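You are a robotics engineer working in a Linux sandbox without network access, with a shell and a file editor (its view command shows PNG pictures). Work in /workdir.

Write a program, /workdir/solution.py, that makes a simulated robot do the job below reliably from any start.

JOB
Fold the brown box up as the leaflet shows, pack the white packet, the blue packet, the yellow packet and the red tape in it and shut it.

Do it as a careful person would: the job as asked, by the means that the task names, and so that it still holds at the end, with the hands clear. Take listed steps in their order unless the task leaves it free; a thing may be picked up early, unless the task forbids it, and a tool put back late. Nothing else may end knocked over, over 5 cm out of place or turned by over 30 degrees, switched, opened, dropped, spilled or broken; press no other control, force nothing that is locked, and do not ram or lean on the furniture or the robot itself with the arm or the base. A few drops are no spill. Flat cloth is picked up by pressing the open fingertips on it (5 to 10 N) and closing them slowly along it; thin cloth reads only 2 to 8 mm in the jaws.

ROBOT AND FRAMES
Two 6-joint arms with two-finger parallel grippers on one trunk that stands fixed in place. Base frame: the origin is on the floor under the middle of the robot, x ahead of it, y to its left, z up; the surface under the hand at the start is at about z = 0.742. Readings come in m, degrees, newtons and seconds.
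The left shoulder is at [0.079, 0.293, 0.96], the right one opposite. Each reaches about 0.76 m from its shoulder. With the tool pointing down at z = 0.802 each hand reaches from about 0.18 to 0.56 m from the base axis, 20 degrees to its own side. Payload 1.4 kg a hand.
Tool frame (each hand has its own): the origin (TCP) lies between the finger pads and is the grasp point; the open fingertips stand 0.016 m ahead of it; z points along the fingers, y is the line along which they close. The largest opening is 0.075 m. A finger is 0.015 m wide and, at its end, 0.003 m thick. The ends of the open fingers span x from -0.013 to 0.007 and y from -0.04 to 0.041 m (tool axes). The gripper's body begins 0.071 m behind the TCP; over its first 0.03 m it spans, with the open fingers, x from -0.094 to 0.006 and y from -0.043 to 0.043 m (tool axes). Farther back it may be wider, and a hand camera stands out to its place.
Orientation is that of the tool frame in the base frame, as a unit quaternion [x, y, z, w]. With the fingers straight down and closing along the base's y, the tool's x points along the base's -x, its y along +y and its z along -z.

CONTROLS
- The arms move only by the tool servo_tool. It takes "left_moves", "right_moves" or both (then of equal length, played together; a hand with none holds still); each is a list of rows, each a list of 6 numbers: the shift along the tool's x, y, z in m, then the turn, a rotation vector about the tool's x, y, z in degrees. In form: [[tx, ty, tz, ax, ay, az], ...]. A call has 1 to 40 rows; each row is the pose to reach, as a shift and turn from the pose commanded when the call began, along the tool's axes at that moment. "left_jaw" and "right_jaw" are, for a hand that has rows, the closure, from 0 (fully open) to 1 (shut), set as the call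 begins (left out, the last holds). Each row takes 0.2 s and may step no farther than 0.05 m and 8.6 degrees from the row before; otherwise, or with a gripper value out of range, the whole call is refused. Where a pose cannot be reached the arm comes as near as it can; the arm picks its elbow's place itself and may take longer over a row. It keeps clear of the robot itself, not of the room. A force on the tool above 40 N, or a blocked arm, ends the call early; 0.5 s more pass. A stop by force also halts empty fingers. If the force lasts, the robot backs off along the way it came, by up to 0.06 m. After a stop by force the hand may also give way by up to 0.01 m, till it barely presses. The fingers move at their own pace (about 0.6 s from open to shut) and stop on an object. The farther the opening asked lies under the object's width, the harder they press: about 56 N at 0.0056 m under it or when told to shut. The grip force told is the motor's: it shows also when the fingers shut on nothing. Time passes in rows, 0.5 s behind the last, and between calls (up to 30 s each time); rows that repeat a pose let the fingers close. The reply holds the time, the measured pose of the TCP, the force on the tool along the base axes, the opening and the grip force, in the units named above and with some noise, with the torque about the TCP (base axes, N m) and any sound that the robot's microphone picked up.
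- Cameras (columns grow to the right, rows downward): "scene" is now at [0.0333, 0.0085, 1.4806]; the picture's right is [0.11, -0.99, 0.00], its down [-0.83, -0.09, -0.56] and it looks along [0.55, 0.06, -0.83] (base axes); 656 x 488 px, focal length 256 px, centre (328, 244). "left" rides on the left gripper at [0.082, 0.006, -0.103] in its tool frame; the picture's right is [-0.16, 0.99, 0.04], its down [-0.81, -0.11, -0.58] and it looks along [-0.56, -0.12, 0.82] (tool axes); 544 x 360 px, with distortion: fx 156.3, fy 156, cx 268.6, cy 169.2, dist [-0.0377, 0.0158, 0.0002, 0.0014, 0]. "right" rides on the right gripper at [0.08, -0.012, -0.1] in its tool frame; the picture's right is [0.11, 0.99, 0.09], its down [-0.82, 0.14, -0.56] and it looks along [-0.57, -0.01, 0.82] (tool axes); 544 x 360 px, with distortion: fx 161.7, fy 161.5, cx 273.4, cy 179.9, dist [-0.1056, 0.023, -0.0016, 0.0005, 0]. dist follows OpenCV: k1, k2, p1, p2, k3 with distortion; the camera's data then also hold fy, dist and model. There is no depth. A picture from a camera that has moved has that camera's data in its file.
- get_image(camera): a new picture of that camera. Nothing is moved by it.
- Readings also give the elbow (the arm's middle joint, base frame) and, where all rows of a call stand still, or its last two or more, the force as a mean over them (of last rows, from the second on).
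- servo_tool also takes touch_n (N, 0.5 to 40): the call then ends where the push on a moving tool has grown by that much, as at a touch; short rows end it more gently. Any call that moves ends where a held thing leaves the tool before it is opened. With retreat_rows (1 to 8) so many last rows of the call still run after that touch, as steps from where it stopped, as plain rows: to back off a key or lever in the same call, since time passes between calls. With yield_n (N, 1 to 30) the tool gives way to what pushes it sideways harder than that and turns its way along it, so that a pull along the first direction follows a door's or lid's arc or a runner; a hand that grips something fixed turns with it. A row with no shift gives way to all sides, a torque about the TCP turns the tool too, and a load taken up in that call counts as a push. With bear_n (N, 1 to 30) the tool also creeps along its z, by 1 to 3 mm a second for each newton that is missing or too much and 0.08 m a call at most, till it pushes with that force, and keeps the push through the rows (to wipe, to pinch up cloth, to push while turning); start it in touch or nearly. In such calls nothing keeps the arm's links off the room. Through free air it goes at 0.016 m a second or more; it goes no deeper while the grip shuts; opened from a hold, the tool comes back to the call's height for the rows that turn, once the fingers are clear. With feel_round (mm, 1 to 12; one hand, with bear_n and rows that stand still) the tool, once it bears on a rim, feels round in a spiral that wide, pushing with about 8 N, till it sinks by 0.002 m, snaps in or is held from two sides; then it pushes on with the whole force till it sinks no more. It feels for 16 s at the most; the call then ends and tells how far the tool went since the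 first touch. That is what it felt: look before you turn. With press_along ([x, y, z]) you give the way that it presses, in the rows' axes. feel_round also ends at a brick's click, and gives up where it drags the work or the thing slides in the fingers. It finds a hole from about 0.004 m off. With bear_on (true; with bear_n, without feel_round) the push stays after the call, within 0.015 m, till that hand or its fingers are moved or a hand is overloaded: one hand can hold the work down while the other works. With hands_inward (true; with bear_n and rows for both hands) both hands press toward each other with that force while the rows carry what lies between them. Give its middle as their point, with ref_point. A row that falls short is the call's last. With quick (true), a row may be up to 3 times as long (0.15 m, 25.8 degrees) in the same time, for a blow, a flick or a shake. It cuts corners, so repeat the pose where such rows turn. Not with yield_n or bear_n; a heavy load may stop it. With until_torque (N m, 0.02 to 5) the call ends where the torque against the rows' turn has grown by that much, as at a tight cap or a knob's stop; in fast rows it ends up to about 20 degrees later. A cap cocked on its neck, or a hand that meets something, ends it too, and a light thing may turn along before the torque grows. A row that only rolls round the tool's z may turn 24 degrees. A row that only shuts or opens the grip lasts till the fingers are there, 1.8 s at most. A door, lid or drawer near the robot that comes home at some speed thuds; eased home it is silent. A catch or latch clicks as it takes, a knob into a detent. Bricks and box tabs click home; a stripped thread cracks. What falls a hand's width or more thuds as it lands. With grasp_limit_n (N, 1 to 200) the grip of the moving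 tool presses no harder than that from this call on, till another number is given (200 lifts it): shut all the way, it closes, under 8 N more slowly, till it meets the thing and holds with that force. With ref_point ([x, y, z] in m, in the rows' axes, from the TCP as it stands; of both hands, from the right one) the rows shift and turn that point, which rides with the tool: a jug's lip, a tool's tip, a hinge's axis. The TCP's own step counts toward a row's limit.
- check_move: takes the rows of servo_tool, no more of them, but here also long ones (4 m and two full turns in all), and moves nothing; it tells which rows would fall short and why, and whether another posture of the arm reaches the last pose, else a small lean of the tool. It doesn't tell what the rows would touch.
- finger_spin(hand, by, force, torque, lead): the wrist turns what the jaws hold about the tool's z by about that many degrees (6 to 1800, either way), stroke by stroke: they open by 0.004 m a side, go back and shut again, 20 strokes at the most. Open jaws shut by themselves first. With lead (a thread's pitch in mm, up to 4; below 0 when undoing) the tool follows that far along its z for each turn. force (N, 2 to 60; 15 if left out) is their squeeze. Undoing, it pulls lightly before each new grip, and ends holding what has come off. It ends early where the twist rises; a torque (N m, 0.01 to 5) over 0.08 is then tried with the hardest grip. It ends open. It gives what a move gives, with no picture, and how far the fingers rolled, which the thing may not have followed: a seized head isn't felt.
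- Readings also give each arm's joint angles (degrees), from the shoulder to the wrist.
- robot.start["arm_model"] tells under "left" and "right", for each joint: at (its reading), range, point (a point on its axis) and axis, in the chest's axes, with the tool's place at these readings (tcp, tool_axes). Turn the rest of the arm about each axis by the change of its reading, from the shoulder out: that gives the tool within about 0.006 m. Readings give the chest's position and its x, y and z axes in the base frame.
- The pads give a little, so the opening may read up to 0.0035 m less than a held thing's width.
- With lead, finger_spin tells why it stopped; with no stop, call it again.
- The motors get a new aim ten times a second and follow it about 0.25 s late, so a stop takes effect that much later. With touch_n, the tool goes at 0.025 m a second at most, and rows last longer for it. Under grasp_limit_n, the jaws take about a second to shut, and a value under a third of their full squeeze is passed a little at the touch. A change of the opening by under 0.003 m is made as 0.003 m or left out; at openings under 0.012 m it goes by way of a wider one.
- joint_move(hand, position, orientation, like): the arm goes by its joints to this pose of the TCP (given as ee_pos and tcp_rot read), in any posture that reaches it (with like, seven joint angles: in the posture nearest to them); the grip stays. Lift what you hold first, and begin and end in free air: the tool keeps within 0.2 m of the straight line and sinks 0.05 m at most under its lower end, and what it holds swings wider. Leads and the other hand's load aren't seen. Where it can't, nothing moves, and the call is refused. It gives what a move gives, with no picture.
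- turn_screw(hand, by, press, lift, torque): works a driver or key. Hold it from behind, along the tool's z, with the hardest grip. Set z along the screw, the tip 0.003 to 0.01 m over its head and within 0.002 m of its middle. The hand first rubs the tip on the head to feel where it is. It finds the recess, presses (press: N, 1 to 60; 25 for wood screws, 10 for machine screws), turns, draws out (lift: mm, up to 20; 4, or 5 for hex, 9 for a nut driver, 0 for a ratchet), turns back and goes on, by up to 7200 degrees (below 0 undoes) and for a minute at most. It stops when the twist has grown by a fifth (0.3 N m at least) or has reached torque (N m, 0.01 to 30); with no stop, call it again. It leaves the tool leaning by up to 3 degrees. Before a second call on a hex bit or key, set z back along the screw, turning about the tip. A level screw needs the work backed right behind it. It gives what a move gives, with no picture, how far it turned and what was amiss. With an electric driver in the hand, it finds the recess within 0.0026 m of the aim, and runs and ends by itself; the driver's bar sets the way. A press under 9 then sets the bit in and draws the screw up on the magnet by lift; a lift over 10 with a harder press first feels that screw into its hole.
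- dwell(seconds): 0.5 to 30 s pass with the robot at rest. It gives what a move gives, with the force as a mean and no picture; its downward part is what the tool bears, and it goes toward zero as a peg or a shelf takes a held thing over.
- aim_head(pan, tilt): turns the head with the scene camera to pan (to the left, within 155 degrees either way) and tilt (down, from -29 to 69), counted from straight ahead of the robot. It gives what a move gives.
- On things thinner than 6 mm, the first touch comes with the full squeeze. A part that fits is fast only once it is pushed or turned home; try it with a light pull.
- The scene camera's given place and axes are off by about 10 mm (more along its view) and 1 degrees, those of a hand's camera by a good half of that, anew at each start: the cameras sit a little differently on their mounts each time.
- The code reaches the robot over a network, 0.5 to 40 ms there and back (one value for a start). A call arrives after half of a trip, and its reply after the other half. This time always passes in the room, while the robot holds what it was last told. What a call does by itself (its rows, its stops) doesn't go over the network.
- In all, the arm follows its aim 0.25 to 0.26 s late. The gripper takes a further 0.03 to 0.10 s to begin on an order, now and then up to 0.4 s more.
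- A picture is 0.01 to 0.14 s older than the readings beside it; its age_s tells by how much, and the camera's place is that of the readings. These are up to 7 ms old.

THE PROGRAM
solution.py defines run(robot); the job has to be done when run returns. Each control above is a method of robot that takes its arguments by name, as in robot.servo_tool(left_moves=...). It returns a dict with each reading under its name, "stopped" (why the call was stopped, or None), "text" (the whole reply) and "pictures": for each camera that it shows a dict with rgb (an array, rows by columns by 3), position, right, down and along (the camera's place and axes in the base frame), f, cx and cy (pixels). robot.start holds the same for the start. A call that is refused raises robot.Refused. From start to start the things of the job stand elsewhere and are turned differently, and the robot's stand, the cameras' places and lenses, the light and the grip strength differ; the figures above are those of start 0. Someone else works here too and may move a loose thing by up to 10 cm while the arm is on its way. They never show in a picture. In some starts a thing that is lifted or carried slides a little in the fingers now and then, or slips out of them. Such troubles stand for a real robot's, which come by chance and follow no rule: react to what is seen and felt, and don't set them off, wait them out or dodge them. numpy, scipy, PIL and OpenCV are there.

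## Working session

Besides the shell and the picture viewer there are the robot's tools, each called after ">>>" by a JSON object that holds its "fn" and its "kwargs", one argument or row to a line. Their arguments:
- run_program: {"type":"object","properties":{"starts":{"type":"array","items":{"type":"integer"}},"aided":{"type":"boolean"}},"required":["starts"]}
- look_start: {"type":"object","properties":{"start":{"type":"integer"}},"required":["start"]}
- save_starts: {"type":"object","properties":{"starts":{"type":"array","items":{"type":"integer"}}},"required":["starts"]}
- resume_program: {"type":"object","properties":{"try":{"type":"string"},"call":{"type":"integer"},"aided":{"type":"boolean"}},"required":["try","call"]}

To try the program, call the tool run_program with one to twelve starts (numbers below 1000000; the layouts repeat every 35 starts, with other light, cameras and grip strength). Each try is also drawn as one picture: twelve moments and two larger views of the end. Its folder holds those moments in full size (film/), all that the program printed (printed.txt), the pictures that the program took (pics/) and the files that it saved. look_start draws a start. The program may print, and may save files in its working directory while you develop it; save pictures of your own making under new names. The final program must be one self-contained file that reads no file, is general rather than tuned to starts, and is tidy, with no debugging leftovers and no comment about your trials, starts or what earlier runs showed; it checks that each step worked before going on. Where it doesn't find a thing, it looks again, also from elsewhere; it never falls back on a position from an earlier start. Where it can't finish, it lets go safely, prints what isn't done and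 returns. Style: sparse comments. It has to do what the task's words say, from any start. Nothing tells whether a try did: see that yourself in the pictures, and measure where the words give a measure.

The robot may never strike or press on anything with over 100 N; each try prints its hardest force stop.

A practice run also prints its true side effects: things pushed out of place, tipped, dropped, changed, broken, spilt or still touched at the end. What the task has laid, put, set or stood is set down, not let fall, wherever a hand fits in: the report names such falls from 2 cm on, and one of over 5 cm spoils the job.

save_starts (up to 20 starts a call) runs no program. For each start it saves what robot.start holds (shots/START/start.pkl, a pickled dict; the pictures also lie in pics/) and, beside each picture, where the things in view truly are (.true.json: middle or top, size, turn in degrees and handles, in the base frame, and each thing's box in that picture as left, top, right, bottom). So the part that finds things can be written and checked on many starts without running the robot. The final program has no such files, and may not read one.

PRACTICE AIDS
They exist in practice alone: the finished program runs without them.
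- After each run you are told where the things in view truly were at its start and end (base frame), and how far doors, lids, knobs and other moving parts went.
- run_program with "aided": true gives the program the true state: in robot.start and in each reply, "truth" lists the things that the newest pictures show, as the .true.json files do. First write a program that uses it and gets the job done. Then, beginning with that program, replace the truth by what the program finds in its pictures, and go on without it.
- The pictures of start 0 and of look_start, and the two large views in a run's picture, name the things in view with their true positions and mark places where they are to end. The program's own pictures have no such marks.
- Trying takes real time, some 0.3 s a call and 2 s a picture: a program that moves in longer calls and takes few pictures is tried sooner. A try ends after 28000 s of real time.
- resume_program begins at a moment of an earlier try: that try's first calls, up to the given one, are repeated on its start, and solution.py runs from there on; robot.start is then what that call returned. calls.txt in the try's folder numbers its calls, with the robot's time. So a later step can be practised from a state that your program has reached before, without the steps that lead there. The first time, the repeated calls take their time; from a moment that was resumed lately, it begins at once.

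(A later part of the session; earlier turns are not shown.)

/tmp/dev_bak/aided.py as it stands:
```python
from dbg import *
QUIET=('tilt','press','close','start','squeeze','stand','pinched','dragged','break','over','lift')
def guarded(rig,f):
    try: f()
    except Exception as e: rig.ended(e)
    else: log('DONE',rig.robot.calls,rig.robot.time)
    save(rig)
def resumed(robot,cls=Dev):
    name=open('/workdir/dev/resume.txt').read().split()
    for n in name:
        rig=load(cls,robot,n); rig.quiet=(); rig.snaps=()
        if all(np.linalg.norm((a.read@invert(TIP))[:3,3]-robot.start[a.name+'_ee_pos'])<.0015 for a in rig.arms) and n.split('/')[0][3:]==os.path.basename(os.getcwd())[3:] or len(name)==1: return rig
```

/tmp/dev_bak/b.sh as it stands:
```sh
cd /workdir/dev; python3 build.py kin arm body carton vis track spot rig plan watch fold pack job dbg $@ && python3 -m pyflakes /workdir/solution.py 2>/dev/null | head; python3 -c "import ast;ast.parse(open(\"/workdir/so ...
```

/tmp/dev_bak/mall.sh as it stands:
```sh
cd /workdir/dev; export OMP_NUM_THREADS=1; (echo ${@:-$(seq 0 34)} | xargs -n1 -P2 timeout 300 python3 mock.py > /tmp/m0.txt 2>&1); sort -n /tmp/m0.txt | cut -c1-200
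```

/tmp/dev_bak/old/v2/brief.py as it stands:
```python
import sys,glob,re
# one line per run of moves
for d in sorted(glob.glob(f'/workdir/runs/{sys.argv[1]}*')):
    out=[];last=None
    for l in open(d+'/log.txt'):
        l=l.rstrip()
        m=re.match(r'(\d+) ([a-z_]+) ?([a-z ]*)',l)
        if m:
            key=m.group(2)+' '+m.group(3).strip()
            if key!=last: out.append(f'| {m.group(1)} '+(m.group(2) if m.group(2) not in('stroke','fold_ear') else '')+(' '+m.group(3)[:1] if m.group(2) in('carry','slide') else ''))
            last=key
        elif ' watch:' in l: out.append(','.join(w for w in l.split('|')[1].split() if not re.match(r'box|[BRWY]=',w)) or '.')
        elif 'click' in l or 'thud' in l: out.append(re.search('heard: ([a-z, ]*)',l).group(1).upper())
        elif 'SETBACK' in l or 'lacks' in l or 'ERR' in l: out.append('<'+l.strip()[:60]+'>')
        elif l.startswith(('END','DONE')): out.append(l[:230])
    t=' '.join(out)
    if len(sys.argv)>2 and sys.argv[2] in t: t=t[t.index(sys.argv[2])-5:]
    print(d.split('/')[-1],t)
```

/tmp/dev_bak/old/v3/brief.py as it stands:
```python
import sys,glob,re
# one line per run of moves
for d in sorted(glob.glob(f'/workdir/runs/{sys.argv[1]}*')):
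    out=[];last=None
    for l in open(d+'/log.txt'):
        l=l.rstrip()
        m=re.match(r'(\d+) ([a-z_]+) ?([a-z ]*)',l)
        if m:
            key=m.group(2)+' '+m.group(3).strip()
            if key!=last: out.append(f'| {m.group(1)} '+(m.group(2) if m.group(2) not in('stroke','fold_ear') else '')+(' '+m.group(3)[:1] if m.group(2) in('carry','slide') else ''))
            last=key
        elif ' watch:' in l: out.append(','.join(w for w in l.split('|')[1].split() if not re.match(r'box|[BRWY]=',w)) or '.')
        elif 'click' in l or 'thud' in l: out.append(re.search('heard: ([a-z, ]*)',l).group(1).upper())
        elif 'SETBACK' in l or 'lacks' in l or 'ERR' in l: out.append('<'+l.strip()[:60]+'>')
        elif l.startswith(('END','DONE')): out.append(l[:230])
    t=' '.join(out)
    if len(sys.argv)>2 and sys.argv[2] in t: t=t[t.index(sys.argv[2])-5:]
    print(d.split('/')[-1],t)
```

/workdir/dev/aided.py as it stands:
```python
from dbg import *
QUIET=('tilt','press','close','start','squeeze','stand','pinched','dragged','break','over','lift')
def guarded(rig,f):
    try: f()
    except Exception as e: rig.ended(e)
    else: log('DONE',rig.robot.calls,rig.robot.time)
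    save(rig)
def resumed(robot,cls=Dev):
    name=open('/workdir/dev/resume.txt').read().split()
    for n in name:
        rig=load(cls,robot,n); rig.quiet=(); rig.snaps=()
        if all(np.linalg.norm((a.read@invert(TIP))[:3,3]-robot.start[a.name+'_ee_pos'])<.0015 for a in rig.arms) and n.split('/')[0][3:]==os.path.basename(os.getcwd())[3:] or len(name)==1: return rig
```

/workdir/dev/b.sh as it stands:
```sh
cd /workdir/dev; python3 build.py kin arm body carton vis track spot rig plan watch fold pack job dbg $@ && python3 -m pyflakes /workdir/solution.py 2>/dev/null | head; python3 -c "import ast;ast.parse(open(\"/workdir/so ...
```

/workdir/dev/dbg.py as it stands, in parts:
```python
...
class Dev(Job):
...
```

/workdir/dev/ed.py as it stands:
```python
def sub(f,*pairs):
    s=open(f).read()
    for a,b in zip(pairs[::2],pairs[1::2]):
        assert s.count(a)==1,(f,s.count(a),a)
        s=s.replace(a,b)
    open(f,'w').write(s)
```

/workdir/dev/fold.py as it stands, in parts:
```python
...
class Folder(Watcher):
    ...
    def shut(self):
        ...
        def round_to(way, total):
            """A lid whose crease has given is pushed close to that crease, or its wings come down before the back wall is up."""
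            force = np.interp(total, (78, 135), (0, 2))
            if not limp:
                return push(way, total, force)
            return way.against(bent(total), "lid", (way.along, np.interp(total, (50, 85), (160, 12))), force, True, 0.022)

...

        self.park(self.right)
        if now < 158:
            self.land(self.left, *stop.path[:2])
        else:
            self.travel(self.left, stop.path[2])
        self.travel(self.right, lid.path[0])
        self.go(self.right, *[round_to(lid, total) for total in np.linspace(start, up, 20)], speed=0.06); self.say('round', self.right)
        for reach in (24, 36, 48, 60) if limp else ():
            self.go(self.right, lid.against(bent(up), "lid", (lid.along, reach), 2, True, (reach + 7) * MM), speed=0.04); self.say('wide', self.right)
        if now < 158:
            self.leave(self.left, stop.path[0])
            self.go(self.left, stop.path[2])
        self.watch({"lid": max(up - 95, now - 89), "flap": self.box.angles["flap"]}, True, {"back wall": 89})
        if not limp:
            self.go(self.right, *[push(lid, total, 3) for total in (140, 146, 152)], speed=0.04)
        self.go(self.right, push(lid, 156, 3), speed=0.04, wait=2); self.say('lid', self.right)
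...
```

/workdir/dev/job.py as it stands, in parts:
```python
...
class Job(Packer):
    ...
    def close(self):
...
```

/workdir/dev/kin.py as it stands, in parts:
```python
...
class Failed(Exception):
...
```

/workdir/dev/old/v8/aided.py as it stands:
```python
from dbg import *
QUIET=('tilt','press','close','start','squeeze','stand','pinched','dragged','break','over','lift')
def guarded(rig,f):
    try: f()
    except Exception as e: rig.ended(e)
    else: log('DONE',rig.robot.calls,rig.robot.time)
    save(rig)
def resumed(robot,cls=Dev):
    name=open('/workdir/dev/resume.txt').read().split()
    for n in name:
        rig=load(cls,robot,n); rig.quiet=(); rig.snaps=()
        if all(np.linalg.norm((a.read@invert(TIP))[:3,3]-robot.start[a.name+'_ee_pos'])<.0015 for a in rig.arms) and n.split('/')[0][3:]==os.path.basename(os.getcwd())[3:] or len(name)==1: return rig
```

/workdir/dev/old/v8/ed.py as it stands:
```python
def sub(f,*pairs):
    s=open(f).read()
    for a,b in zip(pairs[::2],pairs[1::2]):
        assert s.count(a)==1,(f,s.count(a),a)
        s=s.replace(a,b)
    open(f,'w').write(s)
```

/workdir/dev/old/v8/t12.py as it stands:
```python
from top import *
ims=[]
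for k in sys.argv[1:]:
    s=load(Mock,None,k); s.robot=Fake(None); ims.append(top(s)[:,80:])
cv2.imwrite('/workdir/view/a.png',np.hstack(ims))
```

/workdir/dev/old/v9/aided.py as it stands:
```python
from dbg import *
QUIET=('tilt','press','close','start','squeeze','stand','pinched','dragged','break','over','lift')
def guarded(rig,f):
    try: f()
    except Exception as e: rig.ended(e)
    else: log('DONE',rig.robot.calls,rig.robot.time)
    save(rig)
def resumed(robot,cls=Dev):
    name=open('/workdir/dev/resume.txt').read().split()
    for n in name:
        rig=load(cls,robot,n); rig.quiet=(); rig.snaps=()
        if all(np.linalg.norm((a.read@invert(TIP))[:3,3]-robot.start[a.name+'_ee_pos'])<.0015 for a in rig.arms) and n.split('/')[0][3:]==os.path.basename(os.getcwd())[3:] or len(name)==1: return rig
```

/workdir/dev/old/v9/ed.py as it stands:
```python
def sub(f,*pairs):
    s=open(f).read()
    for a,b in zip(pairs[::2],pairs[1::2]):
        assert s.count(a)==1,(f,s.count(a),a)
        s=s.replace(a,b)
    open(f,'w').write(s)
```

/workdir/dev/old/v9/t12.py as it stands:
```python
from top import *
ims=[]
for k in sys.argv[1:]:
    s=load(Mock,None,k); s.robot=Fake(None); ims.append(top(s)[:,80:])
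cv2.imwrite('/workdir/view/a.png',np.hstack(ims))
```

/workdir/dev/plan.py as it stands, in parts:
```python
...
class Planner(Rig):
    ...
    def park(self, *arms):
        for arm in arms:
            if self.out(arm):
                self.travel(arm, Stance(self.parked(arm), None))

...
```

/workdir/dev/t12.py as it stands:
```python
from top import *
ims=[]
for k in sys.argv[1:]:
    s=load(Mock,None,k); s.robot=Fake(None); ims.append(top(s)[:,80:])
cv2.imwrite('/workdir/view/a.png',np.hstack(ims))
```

>>> {"fn": "resume_program", "kwargs": {
  "try": "112_start576",
  "call": 866,
  "aided": true
}}

```text
start 576: the program crashed; ended at 1962 s after 0 calls; force stops 2, the hardest at 40 N; side effects: none; picture: runs/114_start576/film.png
truly, at the start (base frame, m): brown box middle [0.315, -0.138, 0.736], turned 146.0 degrees; white packet middle [0.426, 0.205, 0.746], turned -108.0 degrees; brown box inside top [0.314, -0.14, 0.738], turned 146.0 degrees; blue packet middle [0.469, 0.127, 0.745], turned -112.0 degrees; yellow packet middle [0.369, 0.112, 0.745], turned 29.0 degrees; red tape middle [0.547, 0.008, 0.744], turned 51.0 degrees; brown box front wall middle [0.384, -0.037, 0.736], turned to -0.0 degrees (shut 90.0, open 0.0); brown box right side middle [0.218, -0.072, 0.736], turned to 0.0 degrees (shut 90.0, open 0.0); brown box wall top middle [0.4, -0.014, 0.736], turned to -0.0 degrees (shut 90.0, open 0.0); brown box right front ear middle [0.287, 0.029, 0.736], turned to -0.0 degrees (shut 90.0, open 0.0); brown box left side middle [0.411, -0.204, 0.736], turned to 0.0 degrees (shut 90.0, open 0.0); brown box inner wall middle [0.416, 0.01, 0.736], turned to 0.0 degrees (shut 90.0, open 0.0); brown box back wall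 middle [0.246, -0.239, 0.736], turned to -0.0 degrees (shut 90.0, open 0.0); brown box left front ear middle [0.48, -0.103, 0.736], turned to -0.0 degrees (shut 90.0, open 0.0); brown box right back ear middle [0.149, -0.173, 0.736], turned to 0.0 degrees (shut 90.0, open 0.0); brown box left back ear middle [0.343, -0.305, 0.736], turned to 0.0 degrees (shut 90.0, open 0.0)
truly, at the end (base frame, m): brown box middle [0.38, -0.01, 0.736], turned 172.0 degrees; white packet middle [0.34, -0.035, 0.749], turned -8.0 degrees; brown box inside top [0.379, -0.012, 0.738], turned 172.0 degrees; blue packet middle [0.397, 0.019, 0.759], turned -97.0 degrees; yellow packet middle [0.34, 0.03, 0.748], turned 83.0 degrees; red tape middle [0.416, -0.051, 0.747], turned 51.0 degrees; brown box left side middle [0.47, -0.022, 0.762], turned to 89.8 degrees (shut 90.0, open 0.0); brown box left back ear middle [0.429, -0.11, 0.762], turned to 92.7 degrees (shut 90.0, open 0.0); brown box left lid wing middle [0.44, -0.188, 0.852], turned to 96.7 degrees (shut 90.0, open 0.0); brown box back wall middle [0.363, -0.129, 0.747], turned to 25.0 degrees (shut 90.0, open 0.0); brown box left front ear middle [0.454, 0.074, 0.762], turned to 89.6 degrees (shut 90.0, open 0.0); brown box wall top middle [0.392, 0.083, 0.787], turned to 94.2 degrees (shut 90.0, open 0.0); brown box lid middle [0.354, -0.193, 0.84], turned to 37.9 degrees (shut 90.0, open 0.0); brown box inner wall middle [0.392, 0.079, 0.762], turned to 85.0 degrees (shut 90.0, open 0.0); brown box front wall middle [0.393, 0.086, 0.762], turned to 89.5 degrees (shut 90.0, open 0.0); brown box right back ear middle [0.304, -0.092, 0.762], turned to 93.9 degrees (shut 90.0, open 0.0)
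truly, parts that move: brown box front wall turns from 90 (shut) to 0 (open) degrees: -0 at the start, -0.4 to 90.5 on the way, 89.5 at the end; brown box right side turns from 90 (shut) to 0 (open) degrees: 0 at the start, 0 to 149.1 on the way, 89.7 at the end; brown box wall top turns from 90 (shut) to 0 (open) degrees: -0 at the start, -0.1 to 98 on the way, 94.2 at the end; brown box right front ear turns from 90 (shut) to 0 (open) degrees: -0 at the start, -30.7 to 148.2 on the way, 89.6 at the end; brown box left side turns from 90 (shut) to 0 (open) degrees: 0 at the start, 0 to 144.4 on the way, 89.8 at the end; brown box inner wall turns from 90 (shut) to 0 (open) degrees: 0 at the start, 0 to 109.1 on the way, 85 at the end; brown box back wall turns from 90 (shut) to 0 (open) degrees: -0 at the start, -0.2 to 56.7 on the way, 25 at the end; brown box left front ear turns from 90 (shut) to 0 (open) degrees: -0 at the start, -18.4 to 151.2 on the way, 89.6 at the end
Traceback (most recent call last):
  File "solution.py", line 2555, in run
    guarded(s,lambda:(s.close(),s.park(*s.arms)))
    ~~~~~~~^^^^^^^^^^^^^^^^^^^^^^^^^^^^^^^^^^^^^^
  File "solution.py", line 2540, in guarded
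    save(rig)
    ~~~~^^^^^
  File "solution.py", line 2450, in save
    os.makedirs('st',exist_ok=True); pickle.dump(state_of(rig), open(f'st/{name or rig.robot.calls}.pkl', 'wb'))
                                     ~~~~~~~~~~~^^^^^^^^^^^^^^^^^^^^^^^^^^^^^^^^^^^^^^^^^^^^^^^^^^^^^^^^^^^^^^^^
AttributeError: Can't get local object 'run.<locals>.once'
```

```bash
cd /workdir/dev; cat > x7.py <<'EOF'
from aided import *
N=[0]
class Twice(Dev):
    def do(s,*a,**k):
        N[0]+=1
        if N[0]>3: raise Failed('enough')
        return Dev.do(s,*a,**k)
def run(robot):
    s=resumed(robot,Twice); s.quiet=('both',)
    guarded(s,lambda:(s.close(),s.park(*s.arms)))
EOF
bash b.sh aided x7
```

```text
(no output)
```

>>> {"fn": "resume_program", "kwargs": {
  "try": "112_start530",
  "call": 876,
  "aided": true
}}

```text
start 530: the program ran to its end; ended at 2144 s after 51 calls; force stops 0; side effects: none; picture: runs/115_start530/film.png
truly, at the start (base frame, m): brown box middle [0.421, -0.077, 0.745], turned 163.0 degrees; white packet middle [0.515, 0.177, 0.754], turned 179.0 degrees; brown box inside top [0.42, -0.079, 0.746], turned 163.0 degrees; blue packet middle [0.367, 0.182, 0.754], turned -46.0 degrees; yellow packet middle [0.616, 0.233, 0.753], turned 89.0 degrees; red tape middle [0.442, 0.253, 0.753], turned -165.0 degrees; large buffing wheel middle [0.293, 0.37, 0.75], turned -107.0 degrees; small buffing wheel middle [0.36, 0.387, 0.75], turned -89.0 degrees; knurled nut middle [0.425, 0.366, 0.751], turned 128.0 degrees; medium buffing wheel middle [0.219, 0.392, 0.75], turned -52.0 degrees; brown box right side middle [0.309, -0.043, 0.745], turned to 0.0 degrees (shut 90.0, open 0.0); brown box right back ear middle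 [0.273, -0.16, 0.745], turned to 0.0 degrees (shut 90.0, open 0.0); brown box right front ear middle [0.344, 0.074, 0.745], turned to -0.0 degrees (shut 90.0, open 0.0); brown box back wall middle [0.385, -0.194, 0.745], turned to -0.0 degrees (shut 90.0, open 0.0); brown box inner wall middle [0.473, 0.094, 0.745], turned to -0.0 degrees (shut 90.0, open 0.0); brown box wall top middle [0.465, 0.067, 0.745], turned to -0.0 degrees (shut 90.0, open 0.0)
truly, at the end (base frame, m): polishing case middle [0.26, 0.623, 0.78], turned -89.0 degrees; large buffing wheel middle [0.293, 0.37, 0.75], turned -107.0 degrees; small buffing wheel middle [0.36, 0.387, 0.75], turned -89.0 degrees; knurled nut middle [0.425, 0.368, 0.751], turned 129.0 degrees; oil bottle middle [0.489, 0.484, 0.781], turned -69.0 degrees; battery cell middle [0.405, -0.832, 0.782], turned 91.0 degrees; battery cell middle [0.318, -0.878, 0.782], turned 91.0 degrees
truly, parts that move: brown box right side turns from 90 (shut) to 0 (open) degrees: 0 at the start, 0 to 90.3 on the way, 90.3 at the end; brown box right back ear turns from 90 (shut) to 0 (open) degrees: 0 at the start, 0 to 92.4 on the way, 89.5 at the end; brown box right front ear turns from 90 (shut) to 0 (open) degrees: -0 at the start, -0 to 89.6 on the way, 89.6 at the end; brown box back wall turns from 90 (shut) to 0 (open) degrees: -0 at the start, -0 to 88.4 on the way, 87.7 at the end; brown box inner wall turns from 90 (shut) to 0 (open) degrees: -0 at the start, -0 to 85.1 on the way, 85.1 at the end; brown box wall top turns from 90 (shut) to 0 (open) degrees: -0 at the start, -0 to 94.4 on the way, 94.2 at the end; brown box left lid wing turns from 90 (shut) to 0 (open) degrees: 96.8 at the start, 96.8 to 96.8 on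 the way, 96.8 at the end; brown box lid flap turns from 90 (shut) to 0 (open) degrees: 46.6 at the start, 46.6 to 98.8 on the way, 85.2 at the end
```

>>> {"fn": "resume_program", "kwargs": {
  "try": "112_start576",
  "call": 866,
  "aided": true
}}

```text
start 576: the program ran to its end; ended at 2058 s after 52 calls; force stops 0; side effects: none; picture: runs/116_start576/film.png
truly, at the start (base frame, m): brown box middle [0.315, -0.138, 0.736], turned 146.0 degrees; white packet middle [0.426, 0.205, 0.746], turned -108.0 degrees; brown box inside top [0.314, -0.14, 0.738], turned 146.0 degrees; blue packet middle [0.469, 0.127, 0.745], turned -112.0 degrees; yellow packet middle [0.369, 0.112, 0.745], turned 29.0 degrees; red tape middle [0.547, 0.008, 0.744], turned 51.0 degrees; brown box front wall middle [0.384, -0.037, 0.736], turned to -0.0 degrees (shut 90.0, open 0.0); brown box right side middle [0.218, -0.072, 0.736], turned to 0.0 degrees (shut 90.0, open 0.0); brown box wall top middle [0.4, -0.014, 0.736], turned to -0.0 degrees (shut 90.0, open 0.0); brown box right front ear middle [0.287, 0.029, 0.736], turned to -0.0 degrees (shut 90.0, open 0.0); brown box left side middle [0.411, -0.204, 0.736], turned to 0.0 degrees (shut 90.0, open 0.0); brown box inner wall middle [0.416, 0.01, 0.736], turned to 0.0 degrees (shut 90.0, open 0.0); brown box back wall middle [0.246, -0.239, 0.736], turned to -0.0 degrees (shut 90.0, open 0.0); brown box left front ear middle [0.48, -0.103, 0.736], turned to -0.0 degrees (shut 90.0, open 0.0); brown box right back ear middle [0.149, -0.173, 0.736], turned to 0.0 degrees (shut 90.0, open 0.0); brown box left back ear middle [0.343, -0.305, 0.736], turned to 0.0 degrees (shut 90.0, open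 0.0)
truly, at the end (base frame, m): medium buffing wheel middle [0.418, 0.386, 0.742], turned -97.0 degrees; box leaflet middle [0.516, -0.335, 0.868], turned -128.0 degrees; large buffing wheel middle [0.475, 0.294, 0.742], turned -151.0 degrees
truly, parts that move: brown box front wall turns from 90 (shut) to 0 (open) degrees: -0 at the start, -0 to 89.5 on the way, 89.5 at the end; brown box right side turns from 90 (shut) to 0 (open) degrees: 0 at the start, 0 to 89.7 on the way, 89.7 at the end; brown box wall top turns from 90 (shut) to 0 (open) degrees: -0 at the start, -0 to 94.2 on the way, 94.2 at the end; brown box right front ear turns from 90 (shut) to 0 (open) degrees: -0 at the start, -0 to -0 on the way, -0 at the end; brown box left side turns from 90 (shut) to 0 (open) degrees: 0 at the start, 0 to 89.8 on the way, 89.8 at the end; brown box inner wall turns from 90 (shut) to 0 (open) degrees: 0 at the start, 0 to 85.1 on the way, 85.1 at the end; brown box back wall turns from 90 (shut) to 0 (open) degrees: -0 at the start, -0 to 87.7 on the way, 87.7 at the end; brown box left front ear turns from 90 (shut) to 0 (open) degrees: -0 at the start, -0 to 89.6 on the way, 89.6 at the end
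```

```bash
cd /workdir/runs; for d in 115_* 116_*; do sed -E 's/ [BRWY]=[-0-9,]+\/[-0-9]+(\/T[0-9]+)?//g' $d/log.txt | grep -v " spot " | cut -c1-200 | head -50; done
```

```text
876 shut r(-36,0,180,0)0.7 l(35,0,180,0)1.0 l(25,0,180,0)1.0
  884 round: r 0,95,52 e0,-1,-0 F-1,1,2 o21.8 | box429,-4/-177 LBe=92 Lw=97 RBe=92 Rw=95 bw=83 flap=47 fw=90 in=85 lid=63 top=94
  885 wide: r 0,91,52 e0,1,-3 F-1,1,-0 o30.8 | bw=86 lid=62
  886 wide: r 1,86,53 e1,2,-5 F-0,1,-0 o42.8 | bw=88 lid=63
  887 wide: r 1,81,56 e1,2,-5 F0,0,-1 o54.9 | bw=86 lid=64
  888 wide: r 1,74,59 e1,1,-5 F-1,-0,-0 o66.9 | lid=65
  891 see1 0.61 lid=62/65 flap=44/47
  892 lid: r 2,74,49 e2,3,-6 F0,-0,2 o66.9 | LBe=89 RBe=90 lid=75
  893 see1 0.77 lid=71/75 flap=44/47?6 RBe=98/90!
  914 away: l 1,-79,123 e0,-1,-1 F2,0,-1 o75.0 | box430,-10/-177 Ls=90 Rs=90 bw=87 flap=91 lid=82
  915 press: r 1,72,30 e1,1,-1 F1,1,12 o67.2 | bw=88 flap=86 lid=94
  918 see2 0.78 POSE!-4,2/-0 bw=92/88 lid=87/94 flap=100/85!?32 RBe=84/90
  923 see2 0.79 bw=91/88 lid=89/94 flap=100/85!?32
  926 see3 0.80 bw=92 lid=90/94 flap=72/85!
DONE 927 2144.4
866 shut r(-36,8,180,0)0.7 l(35,0,180,0)1.0 l(25,0,180,0)1.0
  876 round: r 0,108,57 e0,12,4 F1,10,10 o21.9 | box381,-4/172 LBe=111 LFe=90 Lw=97 RBe=114 Rw=95 bw=64 fw=90 in=85 lid=61 top=94
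  877 wide: r 3,95,58 e3,5,2 F1,2,3 o30.9 | box379,-4/172 LBe=93 RBe=97 bw=80 lid=58
  878 wide: r 2,88,59 e2,3,-1 F-1,2,0 o42.8 | RBe=94 Rw=94 bw=83 lid=60
  879 wide: r 2,83,59 e2,3,-3 F1,2,1 o54.7 | bw=84 lid=62
  880 wide: r 1,77,63 e1,3,-2 F1,1,0 o66.8 |
  884 see2 0.77 lid=57/62 flap=50/52 RBe=84/94!?5
  885 lid: r 1,74,52 e1,2,-4 F-0,0,2 o67.0 | LBe=89 RBe=89 bw=85 flap=52 lid=73
  887 see2 0.80 lid=68/73 flap=51/52
  906 away: l 0,-78,121 e1,-1,-1 F1,1,-1 o74.8 | box379,-7/171 Lw=96 bw=87 flap=91 lid=82
  907 press: r -0,71,31 e0,0,-1 F-1,-1,11 o67.3 | LBe=90 RBe=90 bw=88 flap=85 lid=94
  911 see3 0.76 bw=87/88 lid=94/94 flap=71/85!?8
  914 see2 0.83 POSE!-2,-1/2 bw=89/88 lid=93/94 flap=71/85! LBe=84?6
  917 see3 0.80 bw=89/88 lid=92/94 flap=71/85! LBe=86
DONE 918 2058.0
```

```bash
cd /workdir/dev; cat > e_.py <<'EOF'
from ed import sub
sub('fold.py','''(160, 12))), force, True, 0.022)''','''(160, 5))), force, True, 0.018)''','''(24, 36, 48, 60) if limp''','''(18, 32, 46, 60) if limp''')
EOF
python3 e_.py; bash b.sh aided x7
```

```text
(no output)
```

>>> {"fn": "resume_program", "kwargs": {
  "try": "112_start576",
  "call": 866,
  "aided": true
}}

```text
start 576: the program ran to its end; ended at 2045 s after 47 calls; force stops 0; side effects: none; picture: runs/117_start576/film.png
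truly, at the start (base frame, m): brown box middle [0.315, -0.138, 0.736], turned 146.0 degrees; white packet middle [0.426, 0.205, 0.746], turned -108.0 degrees; brown box inside top [0.314, -0.14, 0.738], turned 146.0 degrees; blue packet middle [0.469, 0.127, 0.745], turned -112.0 degrees; yellow packet middle [0.369, 0.112, 0.745], turned 29.0 degrees; red tape middle [0.547, 0.008, 0.744], turned 51.0 degrees; brown box front wall middle [0.384, -0.037, 0.736], turned to -0.0 degrees (shut 90.0, open 0.0); brown box right side middle [0.218, -0.072, 0.736], turned to 0.0 degrees (shut 90.0, open 0.0); brown box wall top middle [0.4, -0.014, 0.736], turned to -0.0 degrees (shut 90.0, open 0.0); brown box right front ear middle [0.287, 0.029, 0.736], turned to -0.0 degrees (shut 90.0, open 0.0); brown box left side middle [0.411, -0.204, 0.736], turned to 0.0 degrees (shut 90.0, open 0.0); brown box inner wall middle [0.416, 0.01, 0.736], turned to 0.0 degrees (shut 90.0, open 0.0); brown box back wall middle [0.246, -0.239, 0.736], turned to -0.0 degrees (shut 90.0, open 0.0); brown box left front ear middle [0.48, -0.103, 0.736], turned to -0.0 degrees (shut 90.0, open 0.0); brown box right back ear middle [0.149, -0.173, 0.736], turned to 0.0 degrees (shut 90.0, open 0.0); brown box left back ear middle [0.343, -0.305, 0.736], turned to 0.0 degrees (shut 90.0, open 0.0)
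truly, at the end (base frame, m): brown box middle [0.38, -0.01, 0.736], turned 171.0 degrees; medium buffing wheel middle [0.418, 0.386, 0.742], turned -97.0 degrees; box leaflet middle [0.516, -0.335, 0.868], turned -128.0 degrees; large buffing wheel middle [0.475, 0.294, 0.742], turned -151.0 degrees
truly, parts that move: brown box front wall turns from 90 (shut) to 0 (open) degrees: -0 at the start, -0 to 89.5 on the way, 89.5 at the end; brown box right side turns from 90 (shut) to 0 (open) degrees: 0 at the start, 0 to 89.7 on the way, 89.7 at the end; brown box wall top turns from 90 (shut) to 0 (open) degrees: -0 at the start, -0 to 94.2 on the way, 94.2 at the end; brown box right front ear turns from 90 (shut) to 0 (open) degrees: -0 at the start, -0 to -0 on the way, -0 at the end; brown box left side turns from 90 (shut) to 0 (open) degrees: 0 at the start, 0 to 89.8 on the way, 89.8 at the end; brown box inner wall turns from 90 (shut) to 0 (open) degrees: 0 at the start, 0 to 85.1 on the way, 85.1 at the end; brown box back wall turns from 90 (shut) to 0 (open) degrees: -0 at the start, -0 to 87.8 on the way, 87.7 at the end; brown box left front ear turns from 90 (shut) to 0 (open) degrees: -0 at the start, -0 to 89.6 on the way, 89.6 at the end
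```

>>> {"fn": "resume_program", "kwargs": {
  "try": "112_start530",
  "call": 876,
  "aided": true
}}

```text
start 530: the program ran to its end; ended at 2136 s after 51 calls; force stops 0; side effects: none; picture: runs/118_start530/film.png
truly, at the start (base frame, m): brown box middle [0.421, -0.077, 0.745], turned 163.0 degrees; white packet middle [0.515, 0.177, 0.754], turned 179.0 degrees; brown box inside top [0.42, -0.079, 0.746], turned 163.0 degrees; blue packet middle [0.367, 0.182, 0.754], turned -46.0 degrees; yellow packet middle [0.616, 0.233, 0.753], turned 89.0 degrees; red tape middle [0.442, 0.253, 0.753], turned -165.0 degrees; large buffing wheel middle [0.293, 0.37, 0.75], turned -107.0 degrees; small buffing wheel middle [0.36, 0.387, 0.75], turned -89.0 degrees; knurled nut middle [0.425, 0.366, 0.751], turned 128.0 degrees; medium buffing wheel middle [0.219, 0.392, 0.75], turned -52.0 degrees; brown box right side middle [0.309, -0.043, 0.745], turned to 0.0 degrees (shut 90.0, open 0.0); brown box right back ear middle [0.273, -0.16, 0.745], turned to 0.0 degrees (shut 90.0, open 0.0); brown box right front ear middle [0.344, 0.074, 0.745], turned to -0.0 degrees (shut 90.0, open 0.0); brown box back wall middle [0.385, -0.194, 0.745], turned to -0.0 degrees (shut 90.0, open 0.0); brown box inner wall middle [0.473, 0.094, 0.745], turned to -0.0 degrees (shut 90.0, open 0.0); brown box wall top middle [0.465, 0.067, 0.745], turned to -0.0 degrees (shut 90.0, open 0.0)
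truly, at the end (base frame, m): brown box middle [0.431, -0.008, 0.745], turned -176.0 degrees; brown box inside top [0.431, -0.01, 0.746], turned -176.0 degrees; polishing case middle [0.26, 0.623, 0.78], turned -89.0 degrees; large buffing wheel middle [0.293, 0.37, 0.75], turned -107.0 degrees; small buffing wheel middle [0.36, 0.387, 0.75], turned -89.0 degrees; knurled nut middle [0.425, 0.368, 0.751], turned 129.0 degrees; oil bottle middle [0.489, 0.484, 0.781], turned -69.0 degrees; battery cell middle [0.405, -0.832, 0.782], turned 91.0 degrees
truly, parts that move: brown box right side turns from 90 (shut) to 0 (open) degrees: 0 at the start, 0 to 90.3 on the way, 90.3 at the end; brown box right back ear turns from 90 (shut) to 0 (open) degrees: 0 at the start, 0 to 92.4 on the way, 89.5 at the end; brown box right front ear turns from 90 (shut) to 0 (open) degrees: -0 at the start, -0 to 89.6 on the way, 89.6 at the end; brown box back wall turns from 90 (shut) to 0 (open) degrees: -0 at the start, -0 to 88.7 on the way, 87.7 at the end; brown box inner wall turns from 90 (shut) to 0 (open) degrees: -0 at the start, -0 to 85 on the way, 85 at the end; brown box wall top turns from 90 (shut) to 0 (open) degrees: -0 at the start, -0 to 94.4 on the way, 94.3 at the end; brown box left lid wing turns from 90 (shut) to 0 (open) degrees: 96.8 at the start, 96.8 to 96.8 on the way, 96.8 at the end; brown box lid flap turns from 90 (shut) to 0 (open) degrees: 46.6 at the start, 46.6 to 95.7 on the way, 85.2 at the end
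```

```bash
cd /workdir/runs; for d in 117_* 118_*; do sed -E 's/ [BRWY]=[-0-9,]+\/[-0-9]+(\/T[0-9]+)?//g' $d/log.txt | grep -v " spot " | cut -c1-200 | head -50; done; cd ../dev; python3 brief.py 112_start541 | sed -E 's/ [+]*[A-Za-z]+=[^ ]*//g' | cut -c1-2500; grep -n "^[0-9]* \(carry\|drag\|slide\|raise\)\|course\|no way" ../runs/112_start541/log.txt | cut -c1-150
```

```text
866 shut r(-36,8,180,0)0.8 l(35,0,180,0)1.0 l(25,0,180,0)1.0
  875 round: r 0,110,53 e0,9,2 F2,8,8 o17.9 | box380,-4/172 LBe=105 LFe=90 Lw=97 RBe=107 Rw=95 bw=68 fw=90 in=85 lid=58 top=94
  876 wide: r 1,98,54 e1,6,-1 F0,2,0 o24.8 | box380,-5/172 LBe=93 RBe=94 bw=80
  877 wide: r 1,90,56 e1,4,-3 F-1,1,-0 o38.8 | bw=85
  878 wide: r 1,84,58 e1,4,-4 F1,1,0 o52.9 | bw=86 lid=60
  879 wide: r 2,78,60 e2,4,-5 F-0,0,-0 o66.6 | lid=61
  883 see2 0.74 lid=58/61 flap=50/52
  884 lid: r 3,77,50 e3,5,-6 F-0,1,1 o67.0 | LBe=92 RBe=92 flap=52 lid=74
  886 see2 0.82 lid=70/74 flap=51/52
  904 away: l -0,-78,123 e0,-1,-1 F0,-1,-0 o74.8 | box380,-10/171 LBe=89 Lw=96 RBe=89 Rw=94 bw=87 flap=91 lid=82
  905 press: r 3,73,30 e3,1,-2 F-0,0,13 o67.3 | LBe=90 RBe=90 bw=88 flap=85 lid=94
  909 see3 0.70 bw=87/88 lid=94/94 flap=70/85!
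  912 see2 0.79 bw=89/88 lid=92/94 flap=71/85!
DONE 913 2044.8
876 shut r(-36,0,180,0)0.3 l(35,0,180,0)1.0 l(25,0,180,0)1.0
  884 round: r -0,101,49 e-0,0,-0 F1,1,1 o18.2 | box429,-4/-177 LBe=92 Lw=97 RBe=92 Rs=90 Rw=95 bw=83 fw=90 in=85 lid=58 top=94
  885 wide: r 0,94,51 e0,2,-4 F3,1,1 o25.2 | bw=88 flap=47 lid=59
  886 wide: r 1,88,53 e1,2,-5 F-0,1,1 o39.2 | bw=89 lid=61
  887 wide: r 2,82,54 e2,2,-6 F-0,1,0 o53.2 | bw=88 lid=63
  888 wide: r 3,74,58 e3,1,-6 F-0,0,0 o67.2 | bw=87 lid=65
  891 see1 0.65 lid=63/66 flap=46/47
  892 lid: r 3,74,49 e3,3,-6 F1,-0,1 o67.2 | LBe=89 RBe=90 bw=86 lid=75
  893 see1 0.71 lid=72/75 flap=42/47?5 RBe=98/90!
  913 away: l 0,-79,122 e-1,-1,-2 F0,0,-1 o75.0 | box431,-8/-176 Ls=90 bw=87 flap=91 lid=83
  914 press: r -1,71,30 e-1,-0,-1 F1,1,12 o67.5 | bw=88 flap=85 lid=94
  917 see2 0.80 POSE!-4,3/-1 bw=90/88 lid=91/94 flap=99/85! RBe=86/90
  922 see2 0.81 bw=94/88 lid=87/94 flap=99/85!?32
  924 see3 0.79 bw=91/88 lid=90/94 flap=99/85!?32
  926 see4 0.80 bw=92/88 lid=89/94 flap=102/85!?32
DONE 927 2135.7
112_start541 | 43  <SETBACK the right hand was stopped> moved11,-0/1,Ls=30/32 <SETBACK the right hand was stopped> moved23,1/3,Ls=37/42?10 | 153 lay_over | 171 drag . | 179  | 227 lay_over | 241  | 254  | 267  | 279 carry b . . | 296 carry r . . | 314 drag . | 324  | 339  | 355 drag . | 365 raise_front | 381 crease_top | 396 roll_front CLICK, CLICK . | 442 lock_front . | 453  | 519 drag . | 528  | 579  | 624 carry y .[0.45] . | 640 carry w . . | 656 drag . | 664 raise_back | 690 carry y | 707 slide b . | 719 carry b . . | 739 drag . | 751 carry r . . <travel lacks 0.3 23 2 right [0.6 6.8]> <travel lacks 0.3 19 2 right [6.8 1.8]> . . END 787 Failed('no hand gets at the red tape or the white packet or the yellow packet') {'reach': 341320,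 'things': 312591, 'leaflet': 1112, 'plate': 81515, 'virtual': 79908, 'table': 3314} [('work', 2387), ('pack', 2356), ('pack_ DONE 787 0
41:  no way no hand gets at the right side {'reach': 368, 'plate': 416}
42:  course [ 332.3 -167.3  141.7] []
43:171 drag  r(0,180,0,90)1.0 [ 332.3 -167.3  141.7]
68:  no way no hand gets at the right back ear {'reach': 12, 'plate': 28}
69:  course [425.4 -49.6 133.7] ['blue packet', 'red tape']
70:279 carry blue packet  r()0.6 r(180,44,44)0.6
79:296 carry red tape  r()0.8 r(30,34,34)1.0
88:314 drag  r(0,180,0,90)1.0 [425.4 -49.6 133.7]
98:  no way no hand gets at the inner wall {'reach': 128}
99:  course [406.8 -73.1 141.7] []
100:355 drag  r(0,180,0,90)1.0 [406.8 -73.1 141.7]
103:365 raise_front l(0,0,-24,-36)1.0 r(15,-45,0)1.0
151:  no way no hand gets at the right wing {'reach': 449, 'plate': 26, 'virtual': 85}
152:  course [481.2  21.  141.7] []
153:519 drag  l(0,0,0,90)1.0 [481.2  21.  141.7]
176:  no way no hand gets at the lid {'reach': 23, 'plate': 6, 'things': 1}
177:  course [418.4  70.6 165.7] ['yellow packet', 'white packet']
178:624 carry yellow packet  r()1.0 r(90,14,14)1.0
187:640 carry white packet  l()0.1 l(90,44,44)0.6
197:656 drag  l(0,0,0,90)1.0 [418.4  70.6 165.7]
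199:664 raise_back r(30,180,0,42)0.1 r(-40,0,180,0)0.0 l(30,0,-20)0.5
205:690 carry yellow packet spots r()0.1 r(180,0,0)0.8
214:707 slide blue packet l(55,90,0)0.7
218:719 carry blue packet slots l()1.0 l(180,34,34)1.0
227:  course [449.8  45.8 149.7] []
228:739 drag  r(-40,0,0,90)1.0 [449.8  45.8 149.7]
230:751 carry red tape spots r()0.0 r(150,0,0)1.0
240:769 carry red tape spots r()1.0 r(120,0,0)1.0
```

```bash
cd /workdir/dev; rm -f ../view/a.png; cat top.py; python3 t12.py 112_start541/279 112_start541/624 112_start541/690; sed -n 199,252p ../runs/112_start541/log.txt | grep -v "leg:\|down:" | cut -c1-170
```

```text
from mock import *
def top(s,extra=()):
    im=np.full((640,860,3),255,np.uint8); P=lambda p:(int(380-p[1]*700),int(600-p[0]*700))
    cv2.polylines(im,[np.array([P(p) for p in apply(s.table,np.c_[TABLE,np.zeros(4)]*MM)])],True,(0,0,0))
    cv2.rectangle(im,P((-.05,.405)),P((.125,-.405)),(90,90,90))
    for p in s.leaflet: cv2.circle(im,P(p),1,(0,160,0))
    for p in s.box.cloud(): cv2.circle(im,P(p),1,(40,120,180))
    for c in extra:
        for p in c: cv2.circle(im,P(p),1,(255,0,255))
    for n,t in s.things.items():
        for p in t.cloud: cv2.circle(im,P(p),1,dict(w=(150,150,150),b=(255,0,0),y=(0,200,230),r=(0,0,255))[n[0]])
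    for a in s.arms: cv2.circle(im,P(a.points[0]),5,(0,0,0)); cv2.circle(im,P(a.points[0]),int(.56*700),(200,200,200))
    return im
664 raise_back r(30,180,0,42)0.1 r(-40,0,180,0)0.0 l(30,0,-20)0.5
  674 pinch: r 31,341,13 e1,-1,-1 F-1,0,2 o2.2 | box419,75/165 flap=49
  676 drawn: r 30,270,173 e0,2,-1 F-1,-1,-2 o2.0 | box419,74/165 bw=33 flap=52 lid=11
  681 under: r -1,331,15 e-1,14,-7 F-1,7,0 | flap=65 lid=-4
  683 held: r 0,67,111 e0,3,-2 F1,2,0 | box420,75/166 bw=91 lid=26
  688 see2 0.77 bw=39/40 lid=13 flap=44
690 carry yellow packet spots r()0.1 r(180,0,0)0.8
  693 see2 0.79 flap=44/52!
  697 grip: r 5,445,-1 e2,1,-3 F3,1,1 o35.5 | Y=309,-353,745/-128
  701 set: r 73,298,-0 e1,-1,-1 F1,1,3 o35.4 | box420,79/166 Y=278,-199,745/142
  705 see2 0.74 flap=44/52!
707 slide blue packet l(55,90,0)0.7
  713 on: l -275,124,16 e2,-1,-6 F-0,-0,4 | B=633,-66,746/173
  714 slid: l -211,61,18 e2,-1,-4 F-2,2,4 | box417,81/165 B=585,5,745/173
  717 see2 0.73
719 carry blue packet slots l()1.0 l(180,34,34)1.0
  723 see2 0.74
  729 grip: l -182,29,6 e1,1,-0 F-6,2,-0 o41.4 | B=586,8,746/174
  733 set: l 37,-20,9 e3,1,1 F1,-0,5 o41.0 | B=383,109,749/165
  737 see2 0.78
  course [449.8  45.8 149.7] []
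739 drag  r(-40,0,0,90)1.0 [449.8  45.8 149.7]
  749 see2 0.73
751 carry red tape spots r()0.0 r(150,0,0)1.0
  754 see2 0.78
  759 grip: r -206,640,-0 e1,0,-3 F-1,-0,2 o53.0 | R=308,-605,745/-10
  763 set: r -69,315,0 e3,-0,-0 F-0,-1,-1 o53.0 | R=352,-258,746/-71
  767 see2 0.77
  travel lacks 0.3 23 2 right [0.6 6.8]
769 carry red tape spots r()1.0 r(120,0,0)1.0
  travel lacks 0.3 19 2 right [6.8 1.8]
  772 see2 0.77
  777 grip: r -66,315,0 e2,-0,-2 F0,-0,2 o52.7 | R=352,-259,745/-71
  781 set: r -44,311,-0 e3,0,-1 F-0,1,2 o52.7 | R=335,-245,745/-72
  785 see2 0.77
END 787 Failed('no hand gets at the red tape or the white packet or the yellow packet') {'reach': 341320, 'things': 312591, 'leaflet': 1112, 'plate': 81515, 'virtual': 79
DONE 787 0
```

View /workdir/view/a.png

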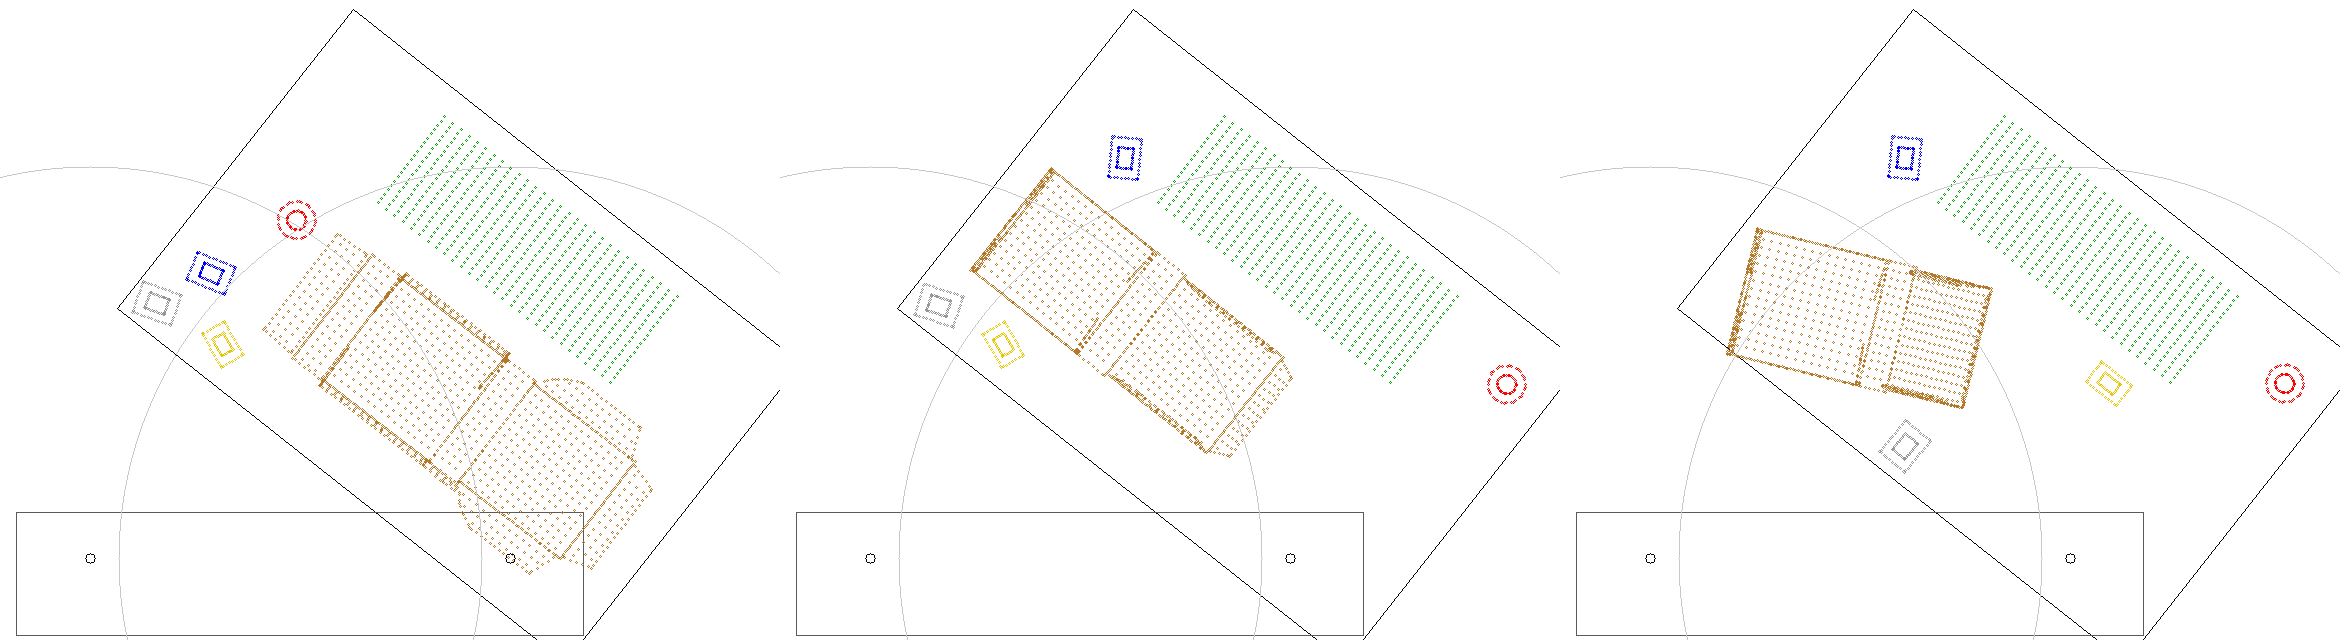

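```bash
cd /workdir/dev; cat mall.sh; export OMP_NUM_THREADS=1; (timeout 560 python3 mock.py 51 86 121 156 > /tmp/m1.txt &) ; timeout 560 python3 mock.py 191 226 261 296 > /tmp/m2.txt; sleep 5; cat /tmp/m1.txt /tmp/m2.txt | cut -c1-250
```

```text
cd /workdir/dev; export OMP_NUM_THREADS=1; (echo ${@:-$(seq 0 34)} | xargs -n1 -P2 timeout 900 python3 mock.py > /tmp/m0.txt 2>&1); sort -n /tmp/m0.txt | cut -c1-200
51 119s drags 6 carries 9 slides 1 lacks 2 ok
86 69s drags 8 carries 7 slides 0 lacks 2 ok
121 104s drags 4 carries 15 slides 2 lacks 7 ok
156 63s drags 6 carries 9 slides 0 lacks 3 ok
191 112s drags 7 carries 9 slides 0 lacks 5 ok
226 118s drags 6 carries 10 slides 0 lacks 4 ok
```

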